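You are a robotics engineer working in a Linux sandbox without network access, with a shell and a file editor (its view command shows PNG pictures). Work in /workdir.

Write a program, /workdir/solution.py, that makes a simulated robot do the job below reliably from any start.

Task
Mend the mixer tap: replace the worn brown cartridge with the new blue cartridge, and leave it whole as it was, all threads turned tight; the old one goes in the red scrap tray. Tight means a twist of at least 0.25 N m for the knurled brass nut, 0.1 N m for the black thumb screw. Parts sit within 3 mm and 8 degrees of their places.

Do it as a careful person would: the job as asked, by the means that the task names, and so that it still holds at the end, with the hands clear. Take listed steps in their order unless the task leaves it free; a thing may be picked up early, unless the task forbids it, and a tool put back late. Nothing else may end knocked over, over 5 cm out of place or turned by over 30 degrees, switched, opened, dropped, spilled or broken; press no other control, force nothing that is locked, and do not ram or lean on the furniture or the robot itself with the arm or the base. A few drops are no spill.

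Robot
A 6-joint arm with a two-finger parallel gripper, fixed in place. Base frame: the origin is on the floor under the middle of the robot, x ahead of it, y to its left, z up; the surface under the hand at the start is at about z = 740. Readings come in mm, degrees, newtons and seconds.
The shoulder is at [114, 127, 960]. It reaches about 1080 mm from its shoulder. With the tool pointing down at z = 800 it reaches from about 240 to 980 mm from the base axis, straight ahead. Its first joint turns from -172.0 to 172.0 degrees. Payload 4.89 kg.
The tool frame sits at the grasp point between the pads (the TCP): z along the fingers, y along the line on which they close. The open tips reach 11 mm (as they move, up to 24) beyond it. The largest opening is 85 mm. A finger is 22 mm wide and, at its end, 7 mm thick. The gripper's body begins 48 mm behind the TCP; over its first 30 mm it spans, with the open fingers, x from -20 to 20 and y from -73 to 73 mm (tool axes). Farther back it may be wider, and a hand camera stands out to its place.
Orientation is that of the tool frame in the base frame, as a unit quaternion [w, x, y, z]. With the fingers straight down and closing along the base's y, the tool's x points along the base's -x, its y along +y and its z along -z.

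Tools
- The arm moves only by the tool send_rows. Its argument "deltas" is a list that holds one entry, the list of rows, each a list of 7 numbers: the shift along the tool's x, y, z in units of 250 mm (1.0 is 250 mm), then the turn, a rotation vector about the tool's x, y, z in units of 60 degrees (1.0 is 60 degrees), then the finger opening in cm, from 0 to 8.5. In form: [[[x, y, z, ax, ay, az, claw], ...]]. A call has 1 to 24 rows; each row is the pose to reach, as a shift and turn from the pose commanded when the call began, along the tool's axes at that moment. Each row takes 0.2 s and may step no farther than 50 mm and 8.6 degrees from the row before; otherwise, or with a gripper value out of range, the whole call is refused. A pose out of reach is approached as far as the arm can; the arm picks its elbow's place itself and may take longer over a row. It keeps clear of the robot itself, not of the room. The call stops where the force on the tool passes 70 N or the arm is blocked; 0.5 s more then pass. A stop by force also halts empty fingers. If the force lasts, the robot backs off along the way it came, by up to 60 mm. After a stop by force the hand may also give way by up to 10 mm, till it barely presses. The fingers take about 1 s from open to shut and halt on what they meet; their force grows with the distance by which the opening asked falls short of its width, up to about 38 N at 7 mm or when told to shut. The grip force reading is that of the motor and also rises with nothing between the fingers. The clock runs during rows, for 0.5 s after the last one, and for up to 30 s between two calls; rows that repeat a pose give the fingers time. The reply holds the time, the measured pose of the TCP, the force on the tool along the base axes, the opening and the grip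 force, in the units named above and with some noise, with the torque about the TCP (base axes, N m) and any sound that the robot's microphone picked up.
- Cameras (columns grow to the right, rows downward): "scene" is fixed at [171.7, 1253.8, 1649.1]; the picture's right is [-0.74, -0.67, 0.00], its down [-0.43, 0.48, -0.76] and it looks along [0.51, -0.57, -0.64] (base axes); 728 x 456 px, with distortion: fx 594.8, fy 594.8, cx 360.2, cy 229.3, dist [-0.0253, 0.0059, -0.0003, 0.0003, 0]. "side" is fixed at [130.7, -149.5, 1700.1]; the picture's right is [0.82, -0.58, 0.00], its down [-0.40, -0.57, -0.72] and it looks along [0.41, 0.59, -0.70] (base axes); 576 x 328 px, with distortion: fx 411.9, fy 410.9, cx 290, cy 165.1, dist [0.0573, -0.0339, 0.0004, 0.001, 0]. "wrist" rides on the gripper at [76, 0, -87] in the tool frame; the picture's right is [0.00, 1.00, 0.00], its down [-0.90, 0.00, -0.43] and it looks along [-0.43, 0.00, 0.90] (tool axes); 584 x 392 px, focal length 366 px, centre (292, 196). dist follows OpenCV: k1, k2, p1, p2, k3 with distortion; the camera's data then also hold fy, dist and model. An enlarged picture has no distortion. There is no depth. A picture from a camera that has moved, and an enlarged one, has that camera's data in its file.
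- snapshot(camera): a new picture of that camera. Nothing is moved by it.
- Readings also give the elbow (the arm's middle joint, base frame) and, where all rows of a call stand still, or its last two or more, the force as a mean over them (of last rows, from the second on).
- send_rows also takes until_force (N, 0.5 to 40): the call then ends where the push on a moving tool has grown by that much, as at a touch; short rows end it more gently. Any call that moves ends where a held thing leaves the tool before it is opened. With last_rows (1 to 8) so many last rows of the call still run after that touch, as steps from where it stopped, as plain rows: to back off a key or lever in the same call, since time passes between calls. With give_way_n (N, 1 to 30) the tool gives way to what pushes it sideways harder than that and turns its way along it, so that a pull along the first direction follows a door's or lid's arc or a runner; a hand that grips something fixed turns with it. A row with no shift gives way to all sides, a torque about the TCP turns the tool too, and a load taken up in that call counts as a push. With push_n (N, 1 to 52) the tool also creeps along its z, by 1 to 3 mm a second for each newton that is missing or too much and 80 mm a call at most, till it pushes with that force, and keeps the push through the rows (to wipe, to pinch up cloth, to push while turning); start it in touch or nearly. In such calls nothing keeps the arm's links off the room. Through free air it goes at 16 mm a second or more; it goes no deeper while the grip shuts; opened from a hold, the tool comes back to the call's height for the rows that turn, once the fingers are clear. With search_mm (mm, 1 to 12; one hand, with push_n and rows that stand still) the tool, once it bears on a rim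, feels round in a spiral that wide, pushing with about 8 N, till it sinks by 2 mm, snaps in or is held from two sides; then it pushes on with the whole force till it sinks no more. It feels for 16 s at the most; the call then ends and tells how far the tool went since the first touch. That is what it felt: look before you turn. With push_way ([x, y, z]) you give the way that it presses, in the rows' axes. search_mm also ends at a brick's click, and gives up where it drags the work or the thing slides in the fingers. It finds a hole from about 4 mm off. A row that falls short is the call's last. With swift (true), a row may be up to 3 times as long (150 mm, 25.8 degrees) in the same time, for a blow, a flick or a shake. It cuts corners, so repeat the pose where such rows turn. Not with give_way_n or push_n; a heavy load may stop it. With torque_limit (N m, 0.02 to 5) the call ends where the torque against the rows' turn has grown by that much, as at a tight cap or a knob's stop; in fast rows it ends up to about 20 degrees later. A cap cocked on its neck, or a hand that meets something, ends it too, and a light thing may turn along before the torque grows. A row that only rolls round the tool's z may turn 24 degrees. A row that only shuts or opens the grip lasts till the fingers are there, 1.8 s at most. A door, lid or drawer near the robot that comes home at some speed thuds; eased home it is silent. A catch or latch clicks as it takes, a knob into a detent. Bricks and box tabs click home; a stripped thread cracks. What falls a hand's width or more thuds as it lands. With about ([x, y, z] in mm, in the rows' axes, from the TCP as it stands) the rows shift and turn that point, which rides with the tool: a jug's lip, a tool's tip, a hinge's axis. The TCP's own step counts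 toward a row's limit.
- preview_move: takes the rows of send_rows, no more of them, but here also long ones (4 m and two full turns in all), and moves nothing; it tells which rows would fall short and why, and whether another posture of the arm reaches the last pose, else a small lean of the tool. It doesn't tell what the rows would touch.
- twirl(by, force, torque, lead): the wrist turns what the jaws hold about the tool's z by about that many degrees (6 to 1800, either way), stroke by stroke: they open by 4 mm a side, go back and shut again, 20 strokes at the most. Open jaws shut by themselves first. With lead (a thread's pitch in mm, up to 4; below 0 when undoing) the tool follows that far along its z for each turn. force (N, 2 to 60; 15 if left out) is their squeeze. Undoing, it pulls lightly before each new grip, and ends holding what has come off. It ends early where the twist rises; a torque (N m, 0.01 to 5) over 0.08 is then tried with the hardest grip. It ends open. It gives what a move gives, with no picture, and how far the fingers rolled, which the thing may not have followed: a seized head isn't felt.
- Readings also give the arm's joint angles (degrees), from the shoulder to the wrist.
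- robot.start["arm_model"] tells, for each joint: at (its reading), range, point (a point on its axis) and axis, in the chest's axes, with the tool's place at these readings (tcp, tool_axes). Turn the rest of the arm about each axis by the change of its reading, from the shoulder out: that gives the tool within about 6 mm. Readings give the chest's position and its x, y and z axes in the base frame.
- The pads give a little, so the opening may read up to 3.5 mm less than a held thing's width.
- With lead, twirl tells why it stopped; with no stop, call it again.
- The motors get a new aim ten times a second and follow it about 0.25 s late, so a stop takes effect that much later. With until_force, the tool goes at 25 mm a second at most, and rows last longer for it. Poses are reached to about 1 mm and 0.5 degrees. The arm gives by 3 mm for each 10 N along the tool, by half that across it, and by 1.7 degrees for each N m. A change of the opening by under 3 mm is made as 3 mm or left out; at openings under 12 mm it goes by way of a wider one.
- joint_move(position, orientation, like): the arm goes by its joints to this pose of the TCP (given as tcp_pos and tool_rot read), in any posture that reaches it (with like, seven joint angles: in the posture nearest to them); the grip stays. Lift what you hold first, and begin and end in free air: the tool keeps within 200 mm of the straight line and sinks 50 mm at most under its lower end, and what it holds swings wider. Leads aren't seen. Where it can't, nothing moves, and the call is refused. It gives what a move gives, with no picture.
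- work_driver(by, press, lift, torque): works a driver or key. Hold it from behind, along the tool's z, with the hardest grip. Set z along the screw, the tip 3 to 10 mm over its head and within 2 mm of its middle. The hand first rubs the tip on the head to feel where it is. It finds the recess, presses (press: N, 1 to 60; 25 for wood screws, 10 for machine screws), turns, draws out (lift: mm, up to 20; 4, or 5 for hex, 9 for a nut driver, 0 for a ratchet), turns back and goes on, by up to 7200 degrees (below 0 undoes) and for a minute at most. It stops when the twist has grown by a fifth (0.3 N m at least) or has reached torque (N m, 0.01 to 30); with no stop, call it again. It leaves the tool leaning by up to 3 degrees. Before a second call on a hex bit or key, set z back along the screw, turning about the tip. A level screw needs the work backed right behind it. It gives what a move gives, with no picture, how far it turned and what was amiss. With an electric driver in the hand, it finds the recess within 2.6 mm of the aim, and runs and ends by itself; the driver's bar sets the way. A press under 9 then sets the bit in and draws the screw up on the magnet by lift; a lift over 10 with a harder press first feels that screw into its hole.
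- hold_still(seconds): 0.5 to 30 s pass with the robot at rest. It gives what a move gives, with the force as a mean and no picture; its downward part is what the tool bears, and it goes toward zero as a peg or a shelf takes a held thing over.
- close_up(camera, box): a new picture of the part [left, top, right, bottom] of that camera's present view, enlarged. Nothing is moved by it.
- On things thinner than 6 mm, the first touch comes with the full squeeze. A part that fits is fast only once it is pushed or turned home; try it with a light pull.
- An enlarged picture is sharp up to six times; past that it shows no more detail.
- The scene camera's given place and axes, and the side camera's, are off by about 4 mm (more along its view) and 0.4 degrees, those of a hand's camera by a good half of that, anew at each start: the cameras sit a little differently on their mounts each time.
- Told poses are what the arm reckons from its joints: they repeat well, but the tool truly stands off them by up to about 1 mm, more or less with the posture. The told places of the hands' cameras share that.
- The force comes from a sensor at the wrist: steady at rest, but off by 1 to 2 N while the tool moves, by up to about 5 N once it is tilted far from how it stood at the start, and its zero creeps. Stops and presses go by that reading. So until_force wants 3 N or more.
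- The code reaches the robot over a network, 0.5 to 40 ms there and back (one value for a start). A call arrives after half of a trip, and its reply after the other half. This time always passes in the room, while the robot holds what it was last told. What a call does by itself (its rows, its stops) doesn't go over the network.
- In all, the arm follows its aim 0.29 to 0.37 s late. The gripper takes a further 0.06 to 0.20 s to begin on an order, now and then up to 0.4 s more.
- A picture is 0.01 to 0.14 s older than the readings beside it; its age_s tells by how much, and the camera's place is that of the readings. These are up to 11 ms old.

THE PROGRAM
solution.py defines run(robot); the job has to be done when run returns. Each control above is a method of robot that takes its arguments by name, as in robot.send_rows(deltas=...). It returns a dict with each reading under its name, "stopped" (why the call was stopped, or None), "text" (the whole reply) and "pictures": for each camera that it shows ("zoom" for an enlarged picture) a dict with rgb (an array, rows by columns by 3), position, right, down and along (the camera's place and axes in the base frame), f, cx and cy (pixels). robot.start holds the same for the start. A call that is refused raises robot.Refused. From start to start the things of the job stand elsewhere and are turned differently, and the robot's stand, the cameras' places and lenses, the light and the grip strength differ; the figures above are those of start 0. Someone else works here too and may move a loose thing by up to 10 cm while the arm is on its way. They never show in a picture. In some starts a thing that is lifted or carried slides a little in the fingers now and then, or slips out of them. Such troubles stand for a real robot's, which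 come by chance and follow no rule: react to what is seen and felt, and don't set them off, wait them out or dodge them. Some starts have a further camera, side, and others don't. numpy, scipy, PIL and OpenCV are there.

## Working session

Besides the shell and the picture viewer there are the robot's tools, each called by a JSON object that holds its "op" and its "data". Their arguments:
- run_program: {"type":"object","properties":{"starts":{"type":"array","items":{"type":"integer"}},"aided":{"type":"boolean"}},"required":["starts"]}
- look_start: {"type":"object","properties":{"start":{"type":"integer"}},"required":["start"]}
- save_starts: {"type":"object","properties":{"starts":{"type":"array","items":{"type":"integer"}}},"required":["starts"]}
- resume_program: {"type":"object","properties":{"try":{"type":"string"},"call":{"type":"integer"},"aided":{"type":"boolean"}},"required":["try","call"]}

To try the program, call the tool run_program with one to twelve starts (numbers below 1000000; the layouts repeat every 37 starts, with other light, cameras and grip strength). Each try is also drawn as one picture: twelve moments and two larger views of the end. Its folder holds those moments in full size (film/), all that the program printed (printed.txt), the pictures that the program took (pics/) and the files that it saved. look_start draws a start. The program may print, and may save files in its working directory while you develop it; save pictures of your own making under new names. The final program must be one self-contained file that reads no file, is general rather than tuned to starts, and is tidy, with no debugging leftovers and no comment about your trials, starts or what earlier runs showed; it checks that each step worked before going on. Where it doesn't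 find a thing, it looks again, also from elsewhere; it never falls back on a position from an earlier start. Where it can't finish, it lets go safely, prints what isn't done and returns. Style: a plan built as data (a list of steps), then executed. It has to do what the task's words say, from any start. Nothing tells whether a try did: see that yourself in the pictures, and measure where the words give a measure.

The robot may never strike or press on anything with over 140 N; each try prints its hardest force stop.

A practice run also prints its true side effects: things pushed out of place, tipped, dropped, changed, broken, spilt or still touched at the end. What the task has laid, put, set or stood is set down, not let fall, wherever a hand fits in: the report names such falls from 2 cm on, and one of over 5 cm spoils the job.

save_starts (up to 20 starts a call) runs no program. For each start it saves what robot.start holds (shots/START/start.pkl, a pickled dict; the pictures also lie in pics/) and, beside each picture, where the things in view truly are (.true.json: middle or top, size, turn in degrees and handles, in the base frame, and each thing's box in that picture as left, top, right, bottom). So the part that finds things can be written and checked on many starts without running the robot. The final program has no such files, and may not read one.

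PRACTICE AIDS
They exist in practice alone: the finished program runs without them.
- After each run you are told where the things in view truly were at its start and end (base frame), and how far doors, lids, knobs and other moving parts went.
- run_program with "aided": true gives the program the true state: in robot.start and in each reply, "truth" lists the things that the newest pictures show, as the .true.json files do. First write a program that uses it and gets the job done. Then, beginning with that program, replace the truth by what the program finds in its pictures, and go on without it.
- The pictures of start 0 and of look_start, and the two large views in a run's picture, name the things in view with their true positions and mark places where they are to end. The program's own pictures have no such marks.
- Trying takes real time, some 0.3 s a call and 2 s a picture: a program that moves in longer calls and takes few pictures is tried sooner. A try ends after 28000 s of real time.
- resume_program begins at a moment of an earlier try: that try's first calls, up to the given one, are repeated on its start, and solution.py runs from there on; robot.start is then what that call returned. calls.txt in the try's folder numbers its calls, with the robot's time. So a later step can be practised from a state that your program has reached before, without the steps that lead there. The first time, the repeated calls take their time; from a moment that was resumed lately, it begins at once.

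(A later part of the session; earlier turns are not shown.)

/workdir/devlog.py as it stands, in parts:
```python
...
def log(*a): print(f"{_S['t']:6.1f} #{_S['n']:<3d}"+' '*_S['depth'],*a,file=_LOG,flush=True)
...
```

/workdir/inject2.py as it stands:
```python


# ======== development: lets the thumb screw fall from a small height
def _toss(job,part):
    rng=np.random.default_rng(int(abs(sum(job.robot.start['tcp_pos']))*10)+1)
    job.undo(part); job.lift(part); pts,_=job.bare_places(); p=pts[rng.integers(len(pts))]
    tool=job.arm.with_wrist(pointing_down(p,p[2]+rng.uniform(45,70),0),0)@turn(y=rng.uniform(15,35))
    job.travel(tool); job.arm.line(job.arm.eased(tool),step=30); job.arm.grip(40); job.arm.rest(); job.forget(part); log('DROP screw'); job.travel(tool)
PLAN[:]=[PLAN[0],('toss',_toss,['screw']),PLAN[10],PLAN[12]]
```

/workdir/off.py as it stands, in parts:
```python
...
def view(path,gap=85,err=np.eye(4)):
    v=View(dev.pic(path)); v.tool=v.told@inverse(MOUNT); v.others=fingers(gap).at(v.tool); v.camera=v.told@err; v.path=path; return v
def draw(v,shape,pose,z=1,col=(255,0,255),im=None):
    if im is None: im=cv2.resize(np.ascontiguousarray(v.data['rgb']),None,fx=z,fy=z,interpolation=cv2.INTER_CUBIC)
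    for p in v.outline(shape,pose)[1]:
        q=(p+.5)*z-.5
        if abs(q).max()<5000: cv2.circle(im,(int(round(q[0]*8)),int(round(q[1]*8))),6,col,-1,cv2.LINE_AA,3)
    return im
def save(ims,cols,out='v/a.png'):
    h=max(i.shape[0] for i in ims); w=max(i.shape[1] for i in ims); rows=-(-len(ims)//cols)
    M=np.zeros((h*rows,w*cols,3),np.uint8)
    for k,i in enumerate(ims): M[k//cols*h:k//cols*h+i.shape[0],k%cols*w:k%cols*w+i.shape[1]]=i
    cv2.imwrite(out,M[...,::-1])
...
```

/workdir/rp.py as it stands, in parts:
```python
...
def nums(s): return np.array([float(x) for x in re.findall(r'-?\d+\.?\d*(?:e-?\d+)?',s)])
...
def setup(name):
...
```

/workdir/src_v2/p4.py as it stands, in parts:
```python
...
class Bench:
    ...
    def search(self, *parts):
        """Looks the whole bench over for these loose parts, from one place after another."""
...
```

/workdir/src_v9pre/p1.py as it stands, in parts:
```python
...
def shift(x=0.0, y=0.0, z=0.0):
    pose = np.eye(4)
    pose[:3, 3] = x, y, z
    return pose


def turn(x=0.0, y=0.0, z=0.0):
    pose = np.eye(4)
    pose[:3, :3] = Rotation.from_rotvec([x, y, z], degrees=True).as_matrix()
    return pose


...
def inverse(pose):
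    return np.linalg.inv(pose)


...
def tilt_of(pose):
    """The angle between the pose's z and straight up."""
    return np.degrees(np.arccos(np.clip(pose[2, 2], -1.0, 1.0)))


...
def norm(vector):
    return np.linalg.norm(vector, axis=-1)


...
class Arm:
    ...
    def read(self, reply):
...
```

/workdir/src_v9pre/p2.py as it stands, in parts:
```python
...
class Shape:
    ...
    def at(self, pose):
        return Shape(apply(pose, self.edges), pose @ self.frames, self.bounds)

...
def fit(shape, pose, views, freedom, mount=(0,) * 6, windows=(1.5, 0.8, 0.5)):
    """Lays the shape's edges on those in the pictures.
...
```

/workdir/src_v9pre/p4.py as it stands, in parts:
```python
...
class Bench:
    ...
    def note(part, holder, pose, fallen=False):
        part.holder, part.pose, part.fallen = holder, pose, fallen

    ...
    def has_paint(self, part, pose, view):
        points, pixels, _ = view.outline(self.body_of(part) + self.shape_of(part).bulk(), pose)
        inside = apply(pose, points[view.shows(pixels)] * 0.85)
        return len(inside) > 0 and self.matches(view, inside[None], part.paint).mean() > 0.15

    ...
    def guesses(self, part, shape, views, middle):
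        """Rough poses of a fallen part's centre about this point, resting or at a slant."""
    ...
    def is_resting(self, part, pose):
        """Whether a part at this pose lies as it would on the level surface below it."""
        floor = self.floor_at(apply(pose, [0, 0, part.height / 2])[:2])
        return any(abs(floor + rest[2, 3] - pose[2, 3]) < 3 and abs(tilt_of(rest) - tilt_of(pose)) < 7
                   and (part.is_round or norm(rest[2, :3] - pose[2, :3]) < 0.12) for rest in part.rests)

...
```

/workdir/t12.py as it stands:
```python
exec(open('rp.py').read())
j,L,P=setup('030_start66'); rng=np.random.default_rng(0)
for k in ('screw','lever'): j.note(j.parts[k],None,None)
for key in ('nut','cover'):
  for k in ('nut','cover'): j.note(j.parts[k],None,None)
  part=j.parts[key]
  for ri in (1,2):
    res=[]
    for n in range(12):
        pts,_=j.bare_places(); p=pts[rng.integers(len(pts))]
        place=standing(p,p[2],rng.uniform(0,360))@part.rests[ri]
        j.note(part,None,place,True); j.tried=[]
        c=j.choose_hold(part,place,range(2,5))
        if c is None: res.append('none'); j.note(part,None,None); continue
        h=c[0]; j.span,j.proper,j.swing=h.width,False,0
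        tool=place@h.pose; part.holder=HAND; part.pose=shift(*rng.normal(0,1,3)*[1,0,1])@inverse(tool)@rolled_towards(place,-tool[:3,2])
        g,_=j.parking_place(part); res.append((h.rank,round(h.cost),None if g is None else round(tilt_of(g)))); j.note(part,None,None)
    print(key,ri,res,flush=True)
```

```bash
cd /workdir && (time timeout 500 python3 t12.py) 2>&1 | tail -8; ./mk.sh inject2.py; python3 undef.py; cat tl.sh tr.sh lg.sh
```

```text
nut 1 [(2, 148, 0), (2, 140, 0), (2, 140, 0), (2, 148, 0), (3, 210, 90), (3, 210, 90), (3, 210, 90), (3, 210, 90), (2, 140, 0), (3, 230, 90), (3, 210, 90), (2, 144, 0)]
nut 2 [(3, 214, 90), (3, 214, 90), (3, 214, 90), (3, 214, 90), (3, 214, 90), (3, 214, 90), (3, 214, 90), (3, 214, 90), (3, 214, 90), (3, 214, 90), (3, 214, 90), (3, 214, 90)]
cover 1 [(2, 140, 0), (3, 214, 90), (3, 210, 90), (3, 210, 90), (2, 140, 0), (3, 210, 90), (2, 140, 0), (2, 140, 0), (2, 140, 0), (3, 210, 90), (2, 140, 0), (2, 140, 0)]
cover 2 [(3, 210, 90), (3, 210, 90), (3, 210, 90), (3, 210, 90), (3, 210, 90), (3, 210, 90), (3, 210, 90), (3, 210, 90), (3, 218, 90), (3, 210, 90), (3, 210, 90), (3, 210, 90)]

real	1m15.669s
user	1m15.629s
sys	0m0.284s
undefined set()
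attrs set()
unused {'__add__', 'run'} set()
long []
#!/bin/bash
for d in $(ls -d runs/$1*); do echo "== $d"; grep -h "DROP\| ! \|triangulate\|hold \|> drag\|> swing\|Traceback" $d/log.txt | sed "s/  */ /g; s/('[a-z ]*', //" | cut -c1-${2:-130} | head -${3:-20}; done
#!/bin/bash
# troubles of a batch
for d in $(ls -d runs/$1*); do echo "== $d $(tail -1 $d/printed.txt | cut -c1-60)"; grep -h "DROP\|BREAK\| ! \|< seek\|triangulate\|Traceback\|Error" $d/log.txt | sed 's/  */ /g; s/; the commanded pose is now the measured one//' | cut -c1-${2:-170} | head -${3:-14}; done
#!/bin/bash
# lg.sh run from-pattern lines [raw]
f=$(ls -d runs/$1*)/log.txt
if [ -n "$4" ]; then sed -n "/$2/,\$p" $f | grep -v "TRUTH\|settle\|spot\|close_up\|snapshot\|> inspect\|> measure\|> locate" | head -$3 | sed 's/, 0\.0, 0\.0, 0\.0,/,0,0,0,/; s/  */ /g; s/; the.*//; s/force on the tool changed.*/F/' | cut -c1-185
else sed -n "/$2/,\$p" $f | grep -v "TRUTH\|  \.\|settle\|spot\|> inspect\|> measure\|> locate" | head -$3 | sed 's/  */ /g' | cut -c1-185; fi
```

{"op": "run_program", "data": {"starts": [83,84,85,86,87,88], "aided": true}}

```text
start 83: the program ran to its end; ended at 337 s after 219 calls; force stops 0; side effects: none; picture: runs/033_start83/film.png
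truly, at the start (base frame, mm): mixer tap middle [753.0, 438.0, 794.0], turned -50.0 degrees; blue cartridge middle [802.0, 236.0, 778.0], turned 115.0 degrees; tap lever middle [748.0, 434.0, 879.0], turned -50.0 degrees; chrome cover middle [776.0, 457.0, 845.0], turned -50.0 degrees; black thumb screw middle [776.0, 457.0, 884.0], turned -50.0 degrees; scrap top [748.0, 126.0, 753.0], turned -88.0 degrees
truly, at the end (base frame, mm): mixer tap middle [753.0, 437.0, 794.0], turned -51.0 degrees; blue cartridge middle [802.0, 236.0, 778.0], turned 115.0 degrees; tap lever middle [748.0, 433.0, 879.0], turned -51.0 degrees; chrome cover middle [776.0, 457.0, 845.0], turned -51.0 degrees; black thumb screw middle [776.0, 457.0, 884.0], turned 97.0 degrees; scrap top [748.0, 125.0, 753.0], turned -88.0 degrees; green work board middle [785.0, 372.0, 754.0], turned -88.0 degrees; red scrap tray middle [748.0, 125.0, 760.0], turned -88.0 degrees
The tap is mended.

start 84: the program ran to its end; ended at 261 s after 137 calls; force stops 0; side effects: none; picture: runs/033_start84/film.png
truly, at the start (base frame, mm): mixer tap middle [712.0, 563.0, 794.0], turned -52.0 degrees; blue cartridge middle [765.0, 376.0, 778.0], turned 80.0 degrees; tap lever middle [707.0, 559.0, 879.0], turned -52.0 degrees; chrome cover middle [736.0, 581.0, 845.0], turned -52.0 degrees; black thumb screw middle [736.0, 581.0, 884.0], turned -52.0 degrees; scrap top [708.0, 277.0, 753.0], turned 94.0 degrees
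truly, at the end (base frame, mm): mixer tap middle [712.0, 563.0, 794.0], turned -52.0 degrees; blue cartridge middle [765.0, 376.0, 778.0], turned 80.0 degrees; tap lever middle [707.0, 559.0, 876.0], turned -52.0 degrees; chrome cover middle [736.0, 581.0, 845.0], turned -52.0 degrees; black thumb screw middle [643.0, 675.0, 758.0], turned 110.0 degrees; scrap top [708.0, 277.0, 753.0], turned 94.0 degrees; green work board middle [721.0, 509.0, 754.0], turned -85.0 degrees; red scrap tray middle [708.0, 277.0, 760.0], turned 94.0 degrees
Could not turn the thumb screw tight: the arm was stopped in row 3: the held thing left the tool; the commanded pose is now the measured one.
Could not turn the thumb screw tight: there is no room for the thumb screw.
Could not turn the thumb screw tight: there is no room for the thumb screw.
Could not turn the thumb screw tight: there is no room for the thumb screw.
Could not turn the thumb screw tight: there is no room for the thumb screw.
Could not turn the thumb screw tight: there is no room for the thumb screw.
Could not turn the thumb screw tight: there is no room for the thumb screw.
Could not turn the thumb screw tight: there is no room for the thumb screw.
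Not done: turn the thumb screw tight; take the hand clear.

start 85: the program ran to its end; ended at 537 s after 317 calls; force stops 0; side effects: none; picture: runs/033_start85/film.png
truly, at the start (base frame, mm): mixer tap middle [701.0, 510.0, 794.0], turned -68.0 degrees; blue cartridge middle [769.0, 380.0, 778.0], turned 172.0 degrees; tap lever middle [695.0, 508.0, 879.0], turned -68.0 degrees; chrome cover middle [729.0, 522.0, 845.0], turned -68.0 degrees; black thumb screw middle [729.0, 522.0, 884.0], turned -68.0 degrees; scrap top [667.0, 222.0, 753.0], turned -91.0 degrees; red scrap tray middle [667.0, 222.0, 760.0], turned -91.0 degrees
truly, at the end (base frame, mm): mixer tap middle [701.0, 510.0, 794.0], turned -68.0 degrees; blue cartridge middle [770.0, 380.0, 778.0], turned 172.0 degrees; tap lever middle [695.0, 508.0, 876.0], turned -68.0 degrees; chrome cover middle [729.0, 522.0, 845.0], turned -68.0 degrees; black thumb screw middle [798.0, 200.0, 758.0], turned 61.0 degrees; scrap top [667.0, 221.0, 753.0], turned -91.0 degrees; green work board middle [717.0, 465.0, 754.0], turned -91.0 degrees; red scrap tray middle [667.0, 221.0, 760.0], turned -91.0 degrees
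Could not turn the thumb screw tight: the thumb screw is nowhere to be seen.
Could not turn the thumb screw tight: the thumb screw is nowhere to be seen.
Not done: turn the thumb screw tight; take the hand clear.

start 86: the program ran to its end; ended at 400 s after 238 calls; force stops 0; side effects: none; picture: runs/033_start86/film.png
truly, at the start (base frame, mm): mixer tap middle [693.0, 479.0, 794.0], turned -49.0 degrees; blue cartridge middle [755.0, 305.0, 778.0], turned 17.0 degrees; tap lever middle [688.0, 475.0, 879.0], turned -49.0 degrees; chrome cover middle [716.0, 499.0, 845.0], turned -49.0 degrees; black thumb screw middle [716.0, 499.0, 884.0], turned -49.0 degrees; scrap top [673.0, 152.0, 753.0], turned -44.0 degrees
truly, at the end (base frame, mm): mixer tap middle [693.0, 479.0, 794.0], turned -49.0 degrees; blue cartridge middle [755.0, 305.0, 778.0], turned 17.0 degrees; tap lever middle [688.0, 475.0, 876.0], turned -49.0 degrees; chrome cover middle [716.0, 499.0, 845.0], turned -49.0 degrees; black thumb screw middle [838.0, 154.0, 758.0], turned -125.0 degrees; scrap top [673.0, 152.0, 753.0], turned -44.0 degrees; green work board middle [714.0, 389.0, 754.0], turned -86.0 degrees; red scrap tray middle [673.0, 152.0, 760.0], turned -44.0 degrees
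Could not turn the thumb screw tight: the thumb screw is nowhere to be seen.
Could not turn the thumb screw tight: the thumb screw is nowhere to be seen.
Not done: turn the thumb screw tight; take the hand clear.

start 87: the program ran to its end; ended at 312 s after 210 calls; force stops 0; side effects: none; picture: runs/033_start87/film.png
truly, at the start (base frame, mm): mixer tap middle [779.0, 426.0, 794.0], turned -75.0 degrees; blue cartridge middle [900.0, 293.0, 778.0], turned 134.0 degrees; tap lever middle [773.0, 424.0, 879.0], turned -75.0 degrees; chrome cover middle [808.0, 434.0, 845.0], turned -75.0 degrees; black thumb screw middle [808.0, 434.0, 884.0], turned -75.0 degrees; scrap top [795.0, 181.0, 753.0], turned 21.0 degrees
truly, at the end (base frame, mm): mixer tap middle [779.0, 426.0, 794.0], turned -75.0 degrees; blue cartridge middle [900.0, 293.0, 778.0], turned 134.0 degrees; tap lever middle [773.0, 424.0, 879.0], turned -75.0 degrees; chrome cover middle [808.0, 434.0, 845.0], turned -75.0 degrees; black thumb screw middle [808.0, 434.0, 884.0], turned -22.0 degrees; scrap top [795.0, 181.0, 753.0], turned 21.0 degrees; green work board middle [837.0, 403.0, 754.0], turned -92.0 degrees; red scrap tray middle [795.0, 181.0, 760.0], turned 21.0 degrees
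Could not turn the thumb screw tight: the arm doesn't reach so far.
The tap is mended.

start 88: the program ran to its end; ended at 285 s after 193 calls; force stops 0; side effects: none; picture: runs/033_start88/film.png
truly, at the start (base frame, mm): mixer tap middle [706.0, 354.0, 794.0], turned -40.0 degrees; blue cartridge middle [807.0, 206.0, 778.0], turned -110.0 degrees; tap lever middle [702.0, 349.0, 879.0], turned -40.0 degrees; chrome cover middle [725.0, 377.0, 845.0], turned -40.0 degrees; black thumb screw middle [725.0, 377.0, 884.0], turned -40.0 degrees; scrap top [672.0, 63.0, 753.0], turned 98.0 degrees; red scrap tray middle [672.0, 63.0, 760.0], turned 98.0 degrees; green work board middle [731.0, 297.0, 754.0], turned -87.0 degrees
truly, at the end (base frame, mm): mixer tap middle [706.0, 354.0, 794.0], turned -40.0 degrees; blue cartridge middle [807.0, 206.0, 778.0], turned -110.0 degrees; tap lever middle [701.0, 349.0, 879.0], turned -40.0 degrees; chrome cover middle [725.0, 377.0, 845.0], turned -40.0 degrees; black thumb screw middle [725.0, 377.0, 884.0], turned 131.0 degrees; scrap top [672.0, 63.0, 753.0], turned 98.0 degrees; green work board middle [731.0, 297.0, 754.0], turned -87.0 degrees; red scrap tray middle [672.0, 63.0, 760.0], turned 98.0 degrees
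The tap is mended.
```

```bash
cd /workdir; ./tl.sh 033_start84 170 12; ./lg.sh 033_start84 "DROP" 45; ./lg.sh 033_start85 "DROP" 40
```

```text
== runs/033_start84
 88.7 #59 DROP screw
 103.5 #72 triangulate 3 [708.62 407.75 760. ] [708.3 407.86 770.77] h-20 tilt180
 114.8 #76 hold thumb screw (3, 18, 14, 45, 248)
 143.3 #93 ! lay_aside the arm was stopped in row 3: the held thing left the tool; the commanded pose is now the measured one [[720.0, 430.0, 758.0], 111.0, 90, 93)]
 157.9 #106 triangulate 3 [712.3 444.12 758. ] [702.99 441.67 757.82] h-160 tilt90
 169.1 #110 hold thumb screw (3, 18, 14, 0, 210)
 189.0 #122 ! lay_aside there is no room for the thumb screw [[714.0, 445.0, 912.0], 111.0, 90, 122)]
 196.4 #123 ! lay_aside there is no room for the thumb screw [[714.0, 445.0, 912.0], 110.0, 90, 123)]
 202.9 #124 ! lay_aside there is no room for the thumb screw [[714.0, 445.0, 912.0], 110.0, 90, 124)]
 210.2 #125 ! lay_aside there is no room for the thumb screw [[714.0, 445.0, 912.0], 110.0, 90, 125)]
 217.2 #126 ! lay_aside there is no room for the thumb screw [[714.0, 445.0, 912.0], 110.0, 90, 126)]
 224.5 #127 ! lay_aside there is no room for the thumb screw [[714.0, 445.0, 912.0], 110.0, 90, 127)]
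 88.7 #59 DROP screw
 91.3 #61 > seek thumb screw
 93.2 #63 > survey thumb screw
 103.5 #72 triangulate 3 [708.62 407.75 760. ] [708.3 407.86 770.77] h-20 tilt180
 103.5 #72 < survey True s0.38 thumb screw at [708.3 407.86 770.77] h-139.5 lean179.5 FALLEN | err[ 0.23 -0.2 -0.22] 15.5 tilt180
 103.5 #72 < seek None s0.38 thumb screw at [708.3 407.86 770.77] h-139.5 lean179.5 FALLEN | err[ 0.23 -0.2 -0.22] 15.5 tilt180
 103.5 #72 > offer thumb screw
 103.5 #72 > take thumb screw
 114.8 #76 < measure True s0.77 thumb screw at [707.77 407.81 770.77] h-131.8 lean179.5 FALLEN | err[-0.29 -0.25 -0.22] 23.2 tilt180
 114.8 #76 hold thumb screw (3, 18, 14, 45, 248)
 114.8 #76 > surround thumb screw
 119.0 #79 < measure True s0.68 thumb screw at [709.8 408.31 770.77] h-128.1 lean179.5 FALLEN | err[ 1.75 0.24 -0.22] 26.9 tilt180
 127.9 #86 > lift thumb screw
 140.1 #92 < inspect True s0.59 thumb screw at [678.32 398.35 926.03] h-161.8 lean179.9 FALLEN rel[-10.17 0.08 -15.92 166.54 -0.1 68. ] | err[0.31 0.34 0.03] -6.8 tilt180
 140.1 #92 > lay_aside thumb screw
 143.3 #93 ! lay_aside the arm was stopped in row 3: the held thing left the tool; the commanded pose is now the measured one [('black thumb screw', [720.0, 430.0, 758.0], 111.0, 90, 93
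 143.3 #93 > recover
 145.8 #95 > seek thumb screw
 147.7 #97 > survey thumb screw
 157.9 #106 triangulate 3 [712.3 444.12 758. ] [702.99 441.67 757.82] h-160 tilt90
 157.9 #106 < survey True s0.31 thumb screw at [702.99 441.67 757.82] h-160.1 lean89.9 FALLEN | err[-0.67 0.41 -0.16] 178.9 tilt90
 157.9 #106 < seek None s0.31 thumb screw at [702.99 441.67 757.82] h-160.1 lean89.9 FALLEN | err[-0.67 0.41 -0.16] 178.9 tilt90
 157.9 #106 > offer thumb screw
 157.9 #106 > take thumb screw
 169.1 #110 < measure True s0.67 thumb screw at [703.23 441.19 757.82] h-159.7 lean89.9 FALLEN | err[-0.45 0.02 -0.16] 179.3 tilt90
 169.1 #110 hold thumb screw (3, 18, 14, 0, 210)
 169.1 #110 > surround thumb screw
 171.9 #113 < measure True s0.62 thumb screw at [702.96 441.25 757.82] h-159.5 lean89.9 FALLEN | err[-0.74 0.09 -0.16] 179.5 tilt90
 177.4 #116 > lift thumb screw
 189.0 #122 < inspect True s0.50 thumb screw at [703.48 440.04 915.27] h19.5 lean98.3 FALLEN rel[ 14.54 1.03 -14.65 2.64 -98.18 3. ] | err[-0.56 -0.58 1.68] -1.5 tilt90
 189.0 #122 > lay_aside thumb screw
 189.0 #122 ! lay_aside there is no room for the thumb screw [('black thumb screw', [714.0, 445.0, 912.0], 111.0, 90, 122)]
 189.0 #122 > recover
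 196.4 #123 > offer thumb screw
 196.4 #123 > lay_aside thumb screw
 196.4 #123 ! lay_aside there is no room for the thumb screw [('black thumb screw', [714.0, 445.0, 912.0], 110.0, 90, 123)]
 196.4 #123 > recover
 202.9 #124 > offer thumb screw
 202.9 #124 > lay_aside thumb screw
 202.9 #124 ! lay_aside there is no room for the thumb screw [('black thumb screw', [714.0, 445.0, 912.0], 110.0, 90, 124)]
 202.9 #124 > recover
 210.2 #125 > offer thumb screw
 210.2 #125 > lay_aside thumb screw
 210.2 #125 ! lay_aside there is no room for the thumb screw [('black thumb screw', [714.0, 445.0, 912.0], 110.0, 90, 125)]
 210.2 #125 > recover
 91.1 #59 DROP screw
 93.9 #61 > seek thumb screw
 95.8 #63 > survey thumb screw
 105.7 #72 triangulate 3 [806.7 196.31 758. ] False
 105.7 #72 < survey False s0.37 
 105.7 #72 > survey thumb screw
 124.0 #82 triangulate 3 [620.3 185.74 764. ] False
 124.0 #82 < survey False s0.20 
 124.0 #82 > gauge thumb screw
 136.8 #86 < measure True s0.70 tap at [728.68 522.3 749. ] h-158.5 lean0.0 | err[0.04 1.41 0. ] -0.5 tilt0
 136.8 #87 < gauge False s0.22 thumb screw at [728.68 522.3 873. ] h-158.5 lean0.0 rel[0. 0. 9. 0. 0. 0.] | err[-69.32 322.3 126. ] -129.5 tilt90
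 136.8 #87 > gauge thumb screw
 140.5 #91 < measure True s0.60 tap at [728.76 521.97 749. ] h-158.4 lean0.0 | err[0.15 1.02 0. ] -0.4 tilt0
 140.5 #92 < gauge False s0.20 thumb screw at [728.76 521.97 873. ] h-158.4 lean0.0 rel[0. 0. 9. 0. 0. 0.] | err[-69.24 321.97 126. ] -129.4 tilt90
 140.5 #92 > survey thumb screw lever
 150.9 #102 triangulate 3 [728.66 522.25 896. ] False
 150.9 #102 < survey False s0.34 
 160.6 #104 > survey thumb screw
 171.3 #114 triangulate 3 [805.98 195.36 757.22] False
 171.3 #114 < survey False s0.32 
 171.3 #114 > survey thumb screw
 191.1 #124 triangulate 3 [792.13 671.9 758. ] False
 191.1 #124 < survey False s0.18 
 204.4 #127 > survey thumb screw
 215.3 #137 triangulate 3 [807.5 195.76 757.22] False
 215.3 #137 < survey False s0.37 
 215.3 #137 > survey thumb screw
 233.8 #147 triangulate 3 [630.88 170.7 762. ] False
 233.8 #147 < survey False s0.27 
 247.6 #150 > survey thumb screw
 258.2 #159 triangulate 3 [679.38 273.29 760. ] False
 258.2 #159 < survey False s0.31 
 258.2 #159 > survey thumb screw
 276.5 #169 triangulate 3 [745.58 413.41 758. ] False
 276.5 #169 < survey False s0.00 
 288.8 #172 > survey thumb screw
 298.7 #181 triangulate 3 [796.72 199.45 758. ] False
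 298.7 #181 < survey False s0.33 
 298.7 #181 > survey thumb screw
 316.7 #191 triangulate 3 [805.26 196.88 758. ] False
```

```bash
cd /workdir && ./lg.sh 033_start86 "DROP" 30; grep -h "TRUTH black" runs/033_start8[456]/log.txt | cut -c1-160; grep "spot thumb" runs/033_start85/log.txt | head -8;  grep "spot thumb" runs/033_start86/log.txt | head -8
```

```text
 93.8 #59 DROP screw
 96.6 #61 > seek thumb screw
 98.5 #63 > survey thumb screw
 108.4 #72 triangulate 3 [837.53 152.88 758. ] False
 108.4 #72 < survey False s0.40 
 108.4 #72 > gauge thumb screw
 121.3 #76 < measure True s0.65 tap at [715.93 497.99 749. ] h-139.2 lean0.0 | err[ 0.45 -0.42 0. ] -0.2 tilt0
 121.3 #77 < gauge False s0.25 thumb screw at [715.93 497.99 873. ] h-139.2 lean0.0 rel[0. 0. 9. 0. 0. 0.] | err[-122.07 343.99 126. ] 75.8 tilt90
 121.3 #77 > gauge thumb screw
 125.0 #81 < measure True s0.66 tap at [716.09 497.85 749. ] h-139.0 lean0.0 | err[ 0.67 -0.63 0. ] -0.0 tilt0
 125.0 #82 < gauge False s0.17 thumb screw at [716.09 497.85 873. ] h-139.0 lean0.0 rel[0. 0. 9. 0. 0. 0.] | err[-121.91 343.85 126. ] 76.0 tilt90
 125.0 #82 > survey thumb screw lever
 135.4 #92 triangulate 3 [715.8 498.38 896. ] False
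 135.4 #92 < survey False s0.33 
 145.2 #94 > survey thumb screw
 155.9 #104 triangulate 3 [837.79 152.43 757.22] False
 155.9 #104 < survey False s0.49 
 168.2 #107 > survey thumb screw
 178.6 #117 triangulate 3 [837.9 152.99 757.22] False
 178.6 #117 < survey False s0.47 
 191.9 #120 > survey thumb screw
 202.3 #129 triangulate 3 [635.36 207.8 760. ] False
 202.3 #129 < survey False s0.09 
 214.1 #132 > survey thumb screw
 223.8 #141 triangulate 3 [835.82 152.49 758. ] False
 223.8 #141 < survey False s0.46 
 223.8 #141 ! seek the thumb screw is nowhere to be seen [('black thumb screw', [838.0, 154.0, 758.0], -125.0, 90, 141)]
 223.8 #141 > recover
 233.8 #142 > seek thumb screw
 236.9 #145 > survey thumb screw
  79.4 #52     TRUTH black thumb screw [735.0, 582.0, 887.0] #51 -> [735.0, 582.0, 900.0] 157.0 0
  85.0 #56    TRUTH black thumb screw [735.0, 581.0, 904.0] #55 -> [684.0, 388.0, 908.0] -23.0 30
  86.4 #57    TRUTH black thumb screw [684.0, 388.0, 908.0] #56 -> [684.0, 388.0, 794.0] -23.0 30
  87.7 #58    TRUTH black thumb screw [684.0, 388.0, 794.0] #57 -> [708.0, 408.0, 760.0] -65.0 180
 128.9 #87       TRUTH black thumb screw [708.0, 408.0, 760.0] #86 -> [708.0, 408.0, 768.0] -65.0 180
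 132.0 #88       TRUTH black thumb screw [708.0, 408.0, 768.0] #87 -> [678.0, 398.0, 800.0] -65.0 180
 137.4 #89       TRUTH black thumb screw [678.0, 398.0, 800.0] #88 -> [678.0, 398.0, 895.0] -65.0 180
 139.0 #90       TRUTH black thumb screw [678.0, 398.0, 895.0] #89 -> [678.0, 398.0, 915.0] -65.0 180
 143.3 #93      TRUTH black thumb screw [678.0, 398.0, 915.0] #92 -> [720.0, 430.0, 758.0] 111.0 90
 144.3 #94     TRUTH black thumb screw [720.0, 430.0, 758.0] #93 -> [714.0, 445.0, 758.0] 111.0 90
 178.5 #117      TRUTH black thumb screw [714.0, 445.0, 758.0] #116 -> [714.0, 445.0, 766.0] 111.0 90
 181.5 #118      TRUTH black thumb screw [714.0, 445.0, 766.0] #117 -> [714.0, 445.0, 810.0] 111.0 90
 186.9 #119      TRUTH black thumb screw [714.0, 445.0, 810.0] #118 -> [714.0, 445.0, 905.0] 110.0 90
 188.0 #120      TRUTH black thumb screw [714.0, 445.0, 905.0] #119 -> [714.0, 445.0, 912.0] 111.0 90
 241.7 #130   TRUTH black thumb screw [714.0, 445.0, 912.0] #129 -> [643.0, 675.0, 912.0] 110.0 90
 247.2 #131   TRUTH black thumb screw [643.0, 675.0, 912.0] #130 -> [643.0, 675.0, 840.0] 110.0 90
 252.6 #132   TRUTH black thumb screw [643.0, 675.0, 840.0] #131 -> [643.0, 674.0, 768.0] 110.0 90
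 254.3 #133   TRUTH black thumb screw [643.0, 674.0, 768.0] #132 -> [644.0, 675.0, 758.0] 110.0 90
  81.0 #52     TRUTH black thumb screw [729.0, 521.0, 888.0] #51 -> [729.0, 521.0, 900.0] 143.0 0
  87.1 #56    TRUTH black thumb screw [730.0, 522.0, 904.0] #55 -> [787.0, 210.0, 905.0] -46.0 17
  88.6 #57    TRUTH black thumb screw [787.0, 210.0, 905.0] #56 -> [788.0, 210.0, 792.0] -46.0 17
  90.1 #58    TRUTH black thumb screw [788.0, 210.0, 792.0] #57 -> [798.0, 200.0, 758.0] 61.0 90
  82.0 #52     TRUTH black thumb screw [716.0, 499.0, 887.0] #51 -> [716.0, 498.0, 900.0] 161.0 0
  89.1 #56    TRUTH black thumb screw [715.0, 497.0, 903.0] #55 -> [790.0, 159.0, 905.0] -32.0 21
  91.5 #57    TRUTH black thumb screw [790.0, 159.0, 905.0] #56 -> [790.0, 158.0, 791.0] -32.0 21
  92.8 #58    TRUTH black thumb screw [790.0, 158.0, 791.0] #57 -> [838.0, 154.0, 758.0] -125.0 90
  95.8 #63     spot thumb screw [814.08 194.16 750.6 ] share 0.63
  95.8 #63     spot thumb screw [817.23 193.12 758.  ] share 0.63
  95.8 #63     spot thumb screw [802.93 197.31 771.  ] share 0.60
 160.6 #104    spot thumb screw [814.4  192.86 750.6 ] share 0.65
 160.6 #104    spot thumb screw [794.26 682.69 758.  ] share 0.40
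 160.6 #104    spot thumb screw [803.68 196.13 771.  ] share 0.48
 204.4 #127    spot thumb screw [815.97 193.46 750.6 ] share 0.65
 204.4 #127    spot thumb screw [631.82 181.66 762.  ] share 0.44
  98.5 #63     spot thumb screw [845.76 150.7  750.6 ] share 0.65
  98.5 #63     spot thumb screw [846.83 147.01 758.  ] share 0.88
  98.5 #63     spot thumb screw [835.73 155.25 771.  ] share 0.52
 145.2 #94     spot thumb screw [846.02 149.35 750.6 ] share 0.75
 145.2 #94     spot thumb screw [837.33 139.78 758.  ] share 0.40
 145.2 #94     spot thumb screw [833.3  155.04 771.  ] share 0.54
 168.2 #107    spot thumb screw [846.06 149.73 750.6 ] share 0.77
 168.2 #107    spot thumb screw [829.01 139.55 758.  ] share 0.49
```

```bash
cd /workdir && cat > t19.py <<'E'
exec(open('rp.py').read())
ims=[]
for name,n,mid in (('033_start85',72,[806.7,196.31,758]),('033_start86',72,[837.53,152.88,758])):
    j,L,P=setup(name); s=j.parts['screw']; j.note(s,None,None,True)
    ks=[k for k in sorted(P) if k<=n and 'zoom' in P[k]][-3:]
    vs=[view(P[k],85,j.error) for k in ks]
    centre=shift(z=s.height/2); shape=s.plain.at(inverse(centre)); R=[]
    for g in j.guesses(s,shape,vs,np.array(mid)):
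        pose,_,share=fit(shape,g,vs,(4,4,4,10,10,0),windows=(3,2,1.5,1,.7)); R.append((share,pose))
    R.sort(key=lambda r:-r[0])
    for sh,p in R[:5]: print(name,round(sh,2),p[:3,3],round(tilt_of(p)),p[:3,2],j.is_resting(s,p@inverse(centre)),[j.has_paint(s,p@inverse(centre),v) for v in vs])
    for v in vs:
        im=draw(v,shape,R[0][1]); ims.append(im)
save(ims,3)
E
python3 t19.py
```

```text
033_start85 0.38 [810.81 195.86 746.95] 40 [-0.62  0.18  0.77] False [np.True_, np.True_, np.True_]
033_start85 0.38 [805.71 197.6  751.8 ] 132 [ 0.71 -0.22 -0.66] False [np.True_, np.True_, np.True_]
033_start85 0.37 [805.65 197.58 751.93] 131 [ 0.72 -0.22 -0.66] False [np.True_, np.True_, np.True_]
033_start85 0.34 [809.77 195.62 750.03] 40 [-0.61  0.23  0.76] False [np.True_, np.True_, np.True_]
033_start85 0.33 [805.23 197.4  752.1 ] 125 [ 0.8  -0.18 -0.58] False [np.True_, np.True_, np.True_]
033_start86 0.46 [834.5  155.46 758.95] 172 [ 0.13  0.04 -0.99] False [np.True_, np.True_, np.True_]
033_start86 0.46 [838.03 153.35 757.83] 121 [-0.64  0.58 -0.51] False [np.True_, np.True_, np.True_]
033_start86 0.44 [834.48 155.46 758.91] 174 [ 0.09  0.05 -0.99] True [np.True_, np.True_, np.True_]
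033_start86 0.44 [834.48 155.5  758.88] 172 [ 0.13  0.03 -0.99] False [np.True_, np.True_, np.True_]
033_start86 0.43 [839.2  153.9  752.83] 37 [-0.58  0.17  0.8 ] False [np.True_, np.True_, np.True_]
```

View /workdir/v/a.png

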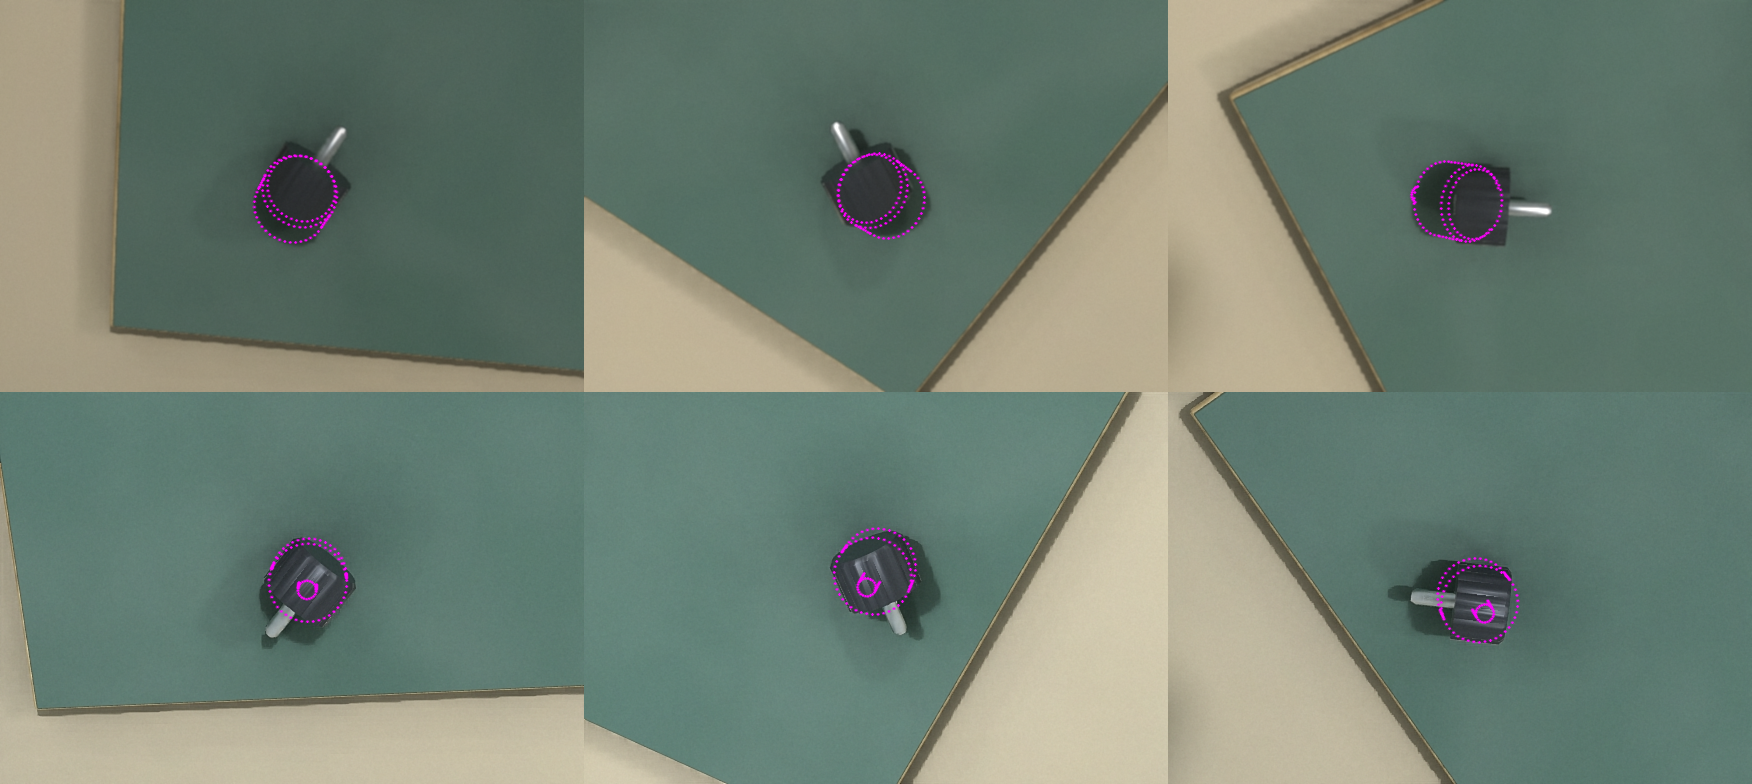

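```bash
cd /workdir && cat > t19.py <<'E'
exec(open('rp.py').read())
ims=[]
for name,n,mid,true in (('033_start85',72,[806.7,196.31,758],[798,200,758]),('033_start86',72,[837.53,152.88,758],[838,154,758])):
    j,L,P=setup(name); s=j.parts['screw']; j.note(s,None,None,True)
    ks=[k for k in sorted(P) if k<=n and 'zoom' in P[k]][-3:]
    vs=[view(P[k],85,j.error) for k in ks]
    centre=shift(z=s.height/2); shape=s.plain.at(inverse(centre)); R=[]
    for g in list(j.guesses(s,shape,vs,np.array(mid)))[3:6]: print('guess',g[:3,3],g[:3,2])
    for h in range(0,360,20):
        g=shift(*true)@turn(z=h)@turn(y=-90)
        pose,_,share=fit(shape,g,vs,(4,4,4,10,10,0),windows=(3,2,1.5,1,.7)); R.append((share,pose))
    R.sort(key=lambda r:-r[0])
    for sh,p in R[:3]: print(name,round(sh,2),p[:3,3],round(tilt_of(p)),p[:3,2],j.is_resting(s,p@inverse(centre)),[j.has_paint(s,p@inverse(centre),v) for v in vs])
    for v in vs:
        im=draw(v,shape,R[0][1]); ims.append(im)
save(ims,3)
E
python3 t19.py
```

```text
guess [800.7  198.31 758.  ] [-0.17 -0.98  0.  ]
guess [804.7  196.31 758.  ] [ 1. -0.  0.]
guess [806.7  196.31 758.  ] [0.34 0.94 0.  ]
033_start85 0.49 [798.68 200.55 756.28] 89 [ 0.89 -0.47  0.01] True [np.True_, np.True_, np.True_]
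033_start85 0.49 [798.69 200.57 756.31] 89 [ 0.88 -0.47  0.01] True [np.True_, np.True_, np.True_]
033_start85 0.33 [798.41 200.03 757.35] 101 [ 0.92 -0.33 -0.19] False [np.True_, np.True_, np.True_]
guess [837.53 152.88 758.  ] [-0.77 -0.64  0.  ]
guess [835.53 150.88 758.  ] [0.64 0.77 0.  ]
guess [837.53 152.88 758.  ] [0.34 0.94 0.  ]
033_start86 0.72 [838.49 153.17 757.22] 90 [-0.82  0.58  0.01] True [np.True_, np.True_, np.True_]
033_start86 0.71 [838.48 153.18 757.26] 90 [-0.82  0.58  0.01] True [np.True_, np.True_, np.True_]
033_start86 0.42 [838.1  154.23 754.87] 86 [ 0.76 -0.64  0.07] False [np.True_, np.True_, np.True_]
```

View /workdir/v/a.png

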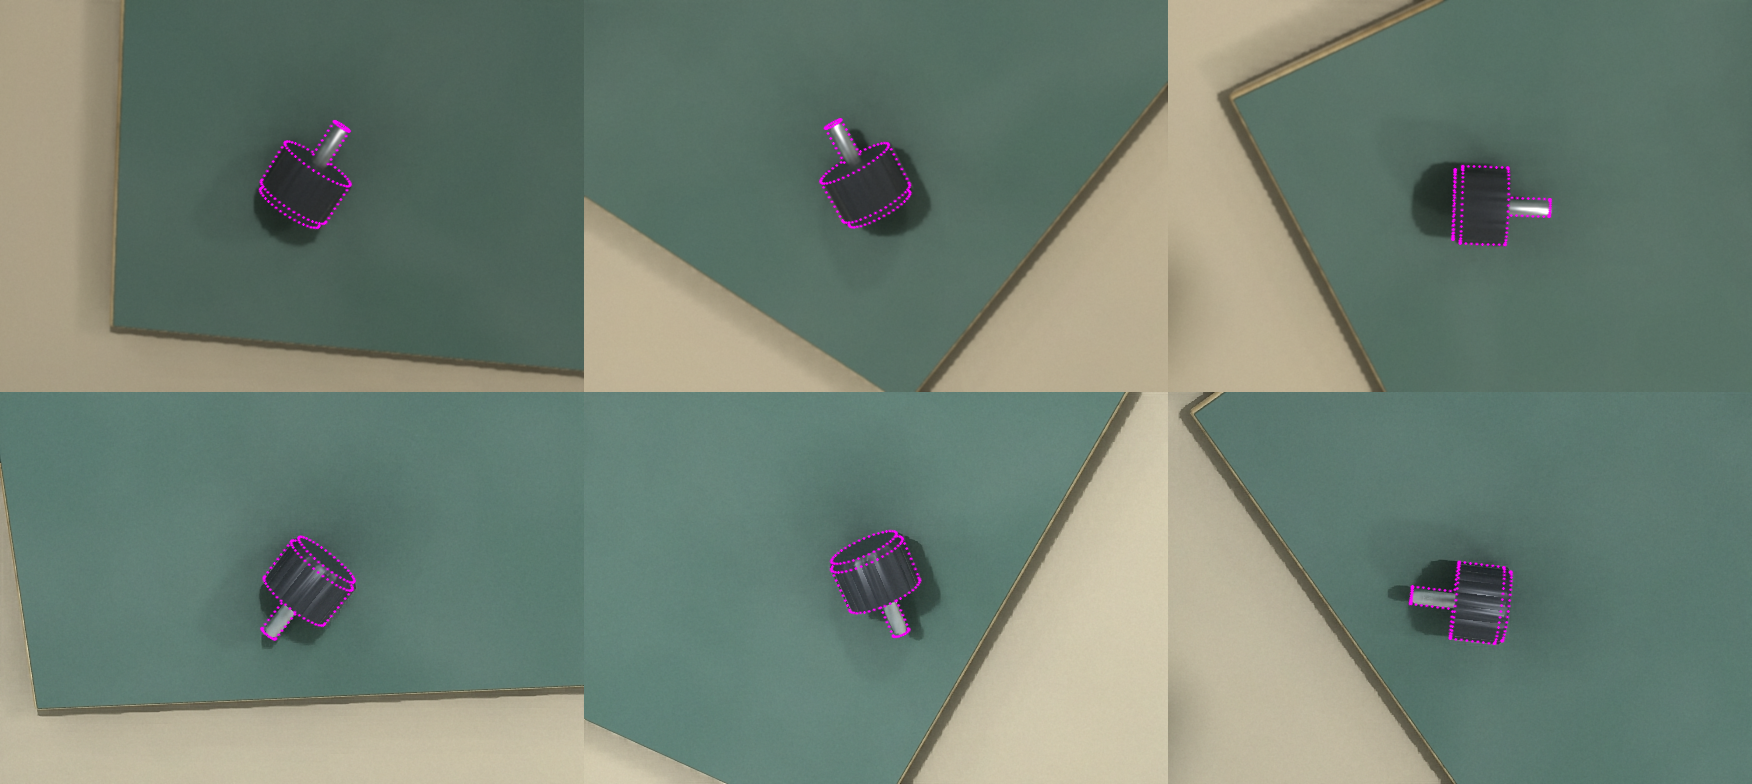

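```bash
cd /workdir && cat > t20.py <<'E'
exec(open('rp.py').read())
import pickle
D=[]
for run in sorted(glob.glob('runs/03[23]_*')):
    name=run[5:]; L=open(run+'/log.txt').read().split('\n'); truth=None; cur=None; got=[]
    for l in L:
        m=re.search(r'TRUTH black thumb screw .* -> \[([^\]]*)\] (\S+) (\S+)',l)
        if m: truth=(nums(m[1]),float(m[2]),float(m[3]))
        m=re.search(r'> survey ([a-z ]+)',l)
        if m: cur=m[1]
        m=re.search(r'#(\d+) +triangulate (\d) \[([^\]]*)\] (.*)',l)
        if m and cur.startswith('thumb') and truth is not None: got.append((int(m[1]),int(m[2]),nums(m[3]),truth,m[4]))
    j,_,P=setup(name)
    for n,c,mid,truth,res in got:
        ks=[k for k in sorted(P) if k<=n][-c:]
        if all('zoom' in P[k] for k in ks):
            near=norm(mid-truth[0])<22
            D.append(dict(name=name,n=n,mid=mid,truth=truth,near=near,paths=[P[k] for k in ks],err=j.error))
            if near: print(name,n,mid,truth,res)
print(len(D)); pickle.dump(D,open('screwset.pkl','wb'))
E
python3 t20.py
```

```text
033_start83 71 [881.37 364.84 758.  ] (array([882., 365., 758.]), -87.0, 90.0) [871.17 364.5  757.57] h2 tilt90
033_start84 72 [708.62 407.75 760.  ] (array([708., 408., 760.]), -65.0, 180.0) [708.3  407.86 770.77] h-20 tilt180
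033_start84 106 [712.3  444.12 758.  ] (array([714., 445., 758.]), 111.0, 90.0) [702.99 441.67 757.82] h-160 tilt90
033_start85 72 [806.7  196.31 758.  ] (array([798., 200., 758.]), 61.0, 90.0) False
033_start85 114 [805.98 195.36 757.22] (array([798., 200., 758.]), 61.0, 90.0) False
033_start85 137 [807.5  195.76 757.22] (array([798., 200., 758.]), 61.0, 90.0) False
033_start85 181 [796.72 199.45 758.  ] (array([798., 200., 758.]), 61.0, 90.0) False
033_start85 191 [805.26 196.88 758.  ] (array([798., 200., 758.]), 61.0, 90.0) False
033_start85 204 [805.76 195.54 757.22] (array([798., 200., 758.]), 61.0, 90.0) False
033_start85 246 [798.89 199.   757.22] (array([798., 200., 758.]), 61.0, 90.0) False
033_start85 256 [812.54 195.32 757.22] (array([798., 200., 758.]), 61.0, 90.0) False
033_start85 269 [807.05 196.03 757.22] (array([798., 200., 758.]), 61.0, 90.0) False
033_start85 303 [792.78 200.99 760.  ] (array([798., 200., 758.]), 61.0, 90.0) False
033_start86 72 [837.53 152.88 758.  ] (array([838., 154., 758.]), -125.0, 90.0) False
033_start86 104 [837.79 152.43 757.22] (array([838., 154., 758.]), -125.0, 90.0) False
033_start86 117 [837.9  152.99 757.22] (array([838., 154., 758.]), -125.0, 90.0) False
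033_start86 141 [835.82 152.49 758.  ] (array([838., 154., 758.]), -125.0, 90.0) False
033_start86 154 [829.5  152.26 758.  ] (array([838., 154., 758.]), -125.0, 90.0) False
033_start86 196 [836.78 156.29 757.22] (array([838., 154., 758.]), -125.0, 90.0) False
033_start86 209 [837.9  153.14 757.22] (array([838., 154., 758.]), -125.0, 90.0) False
033_start86 233 [836.14 152.59 758.  ] (array([838., 154., 758.]), -125.0, 90.0) False
033_start87 76 [750.88 535.33 758.  ] (array([751., 534., 758.]), -71.0, 90.0) [741.11 530.32 758.14] h-160 tilt90
033_start88 71 [766.92 230.47 758.  ] (array([766., 229., 758.]), -81.0, 90.0) [755.42 227.83 758.7 ] h-170 tilt89
39
```

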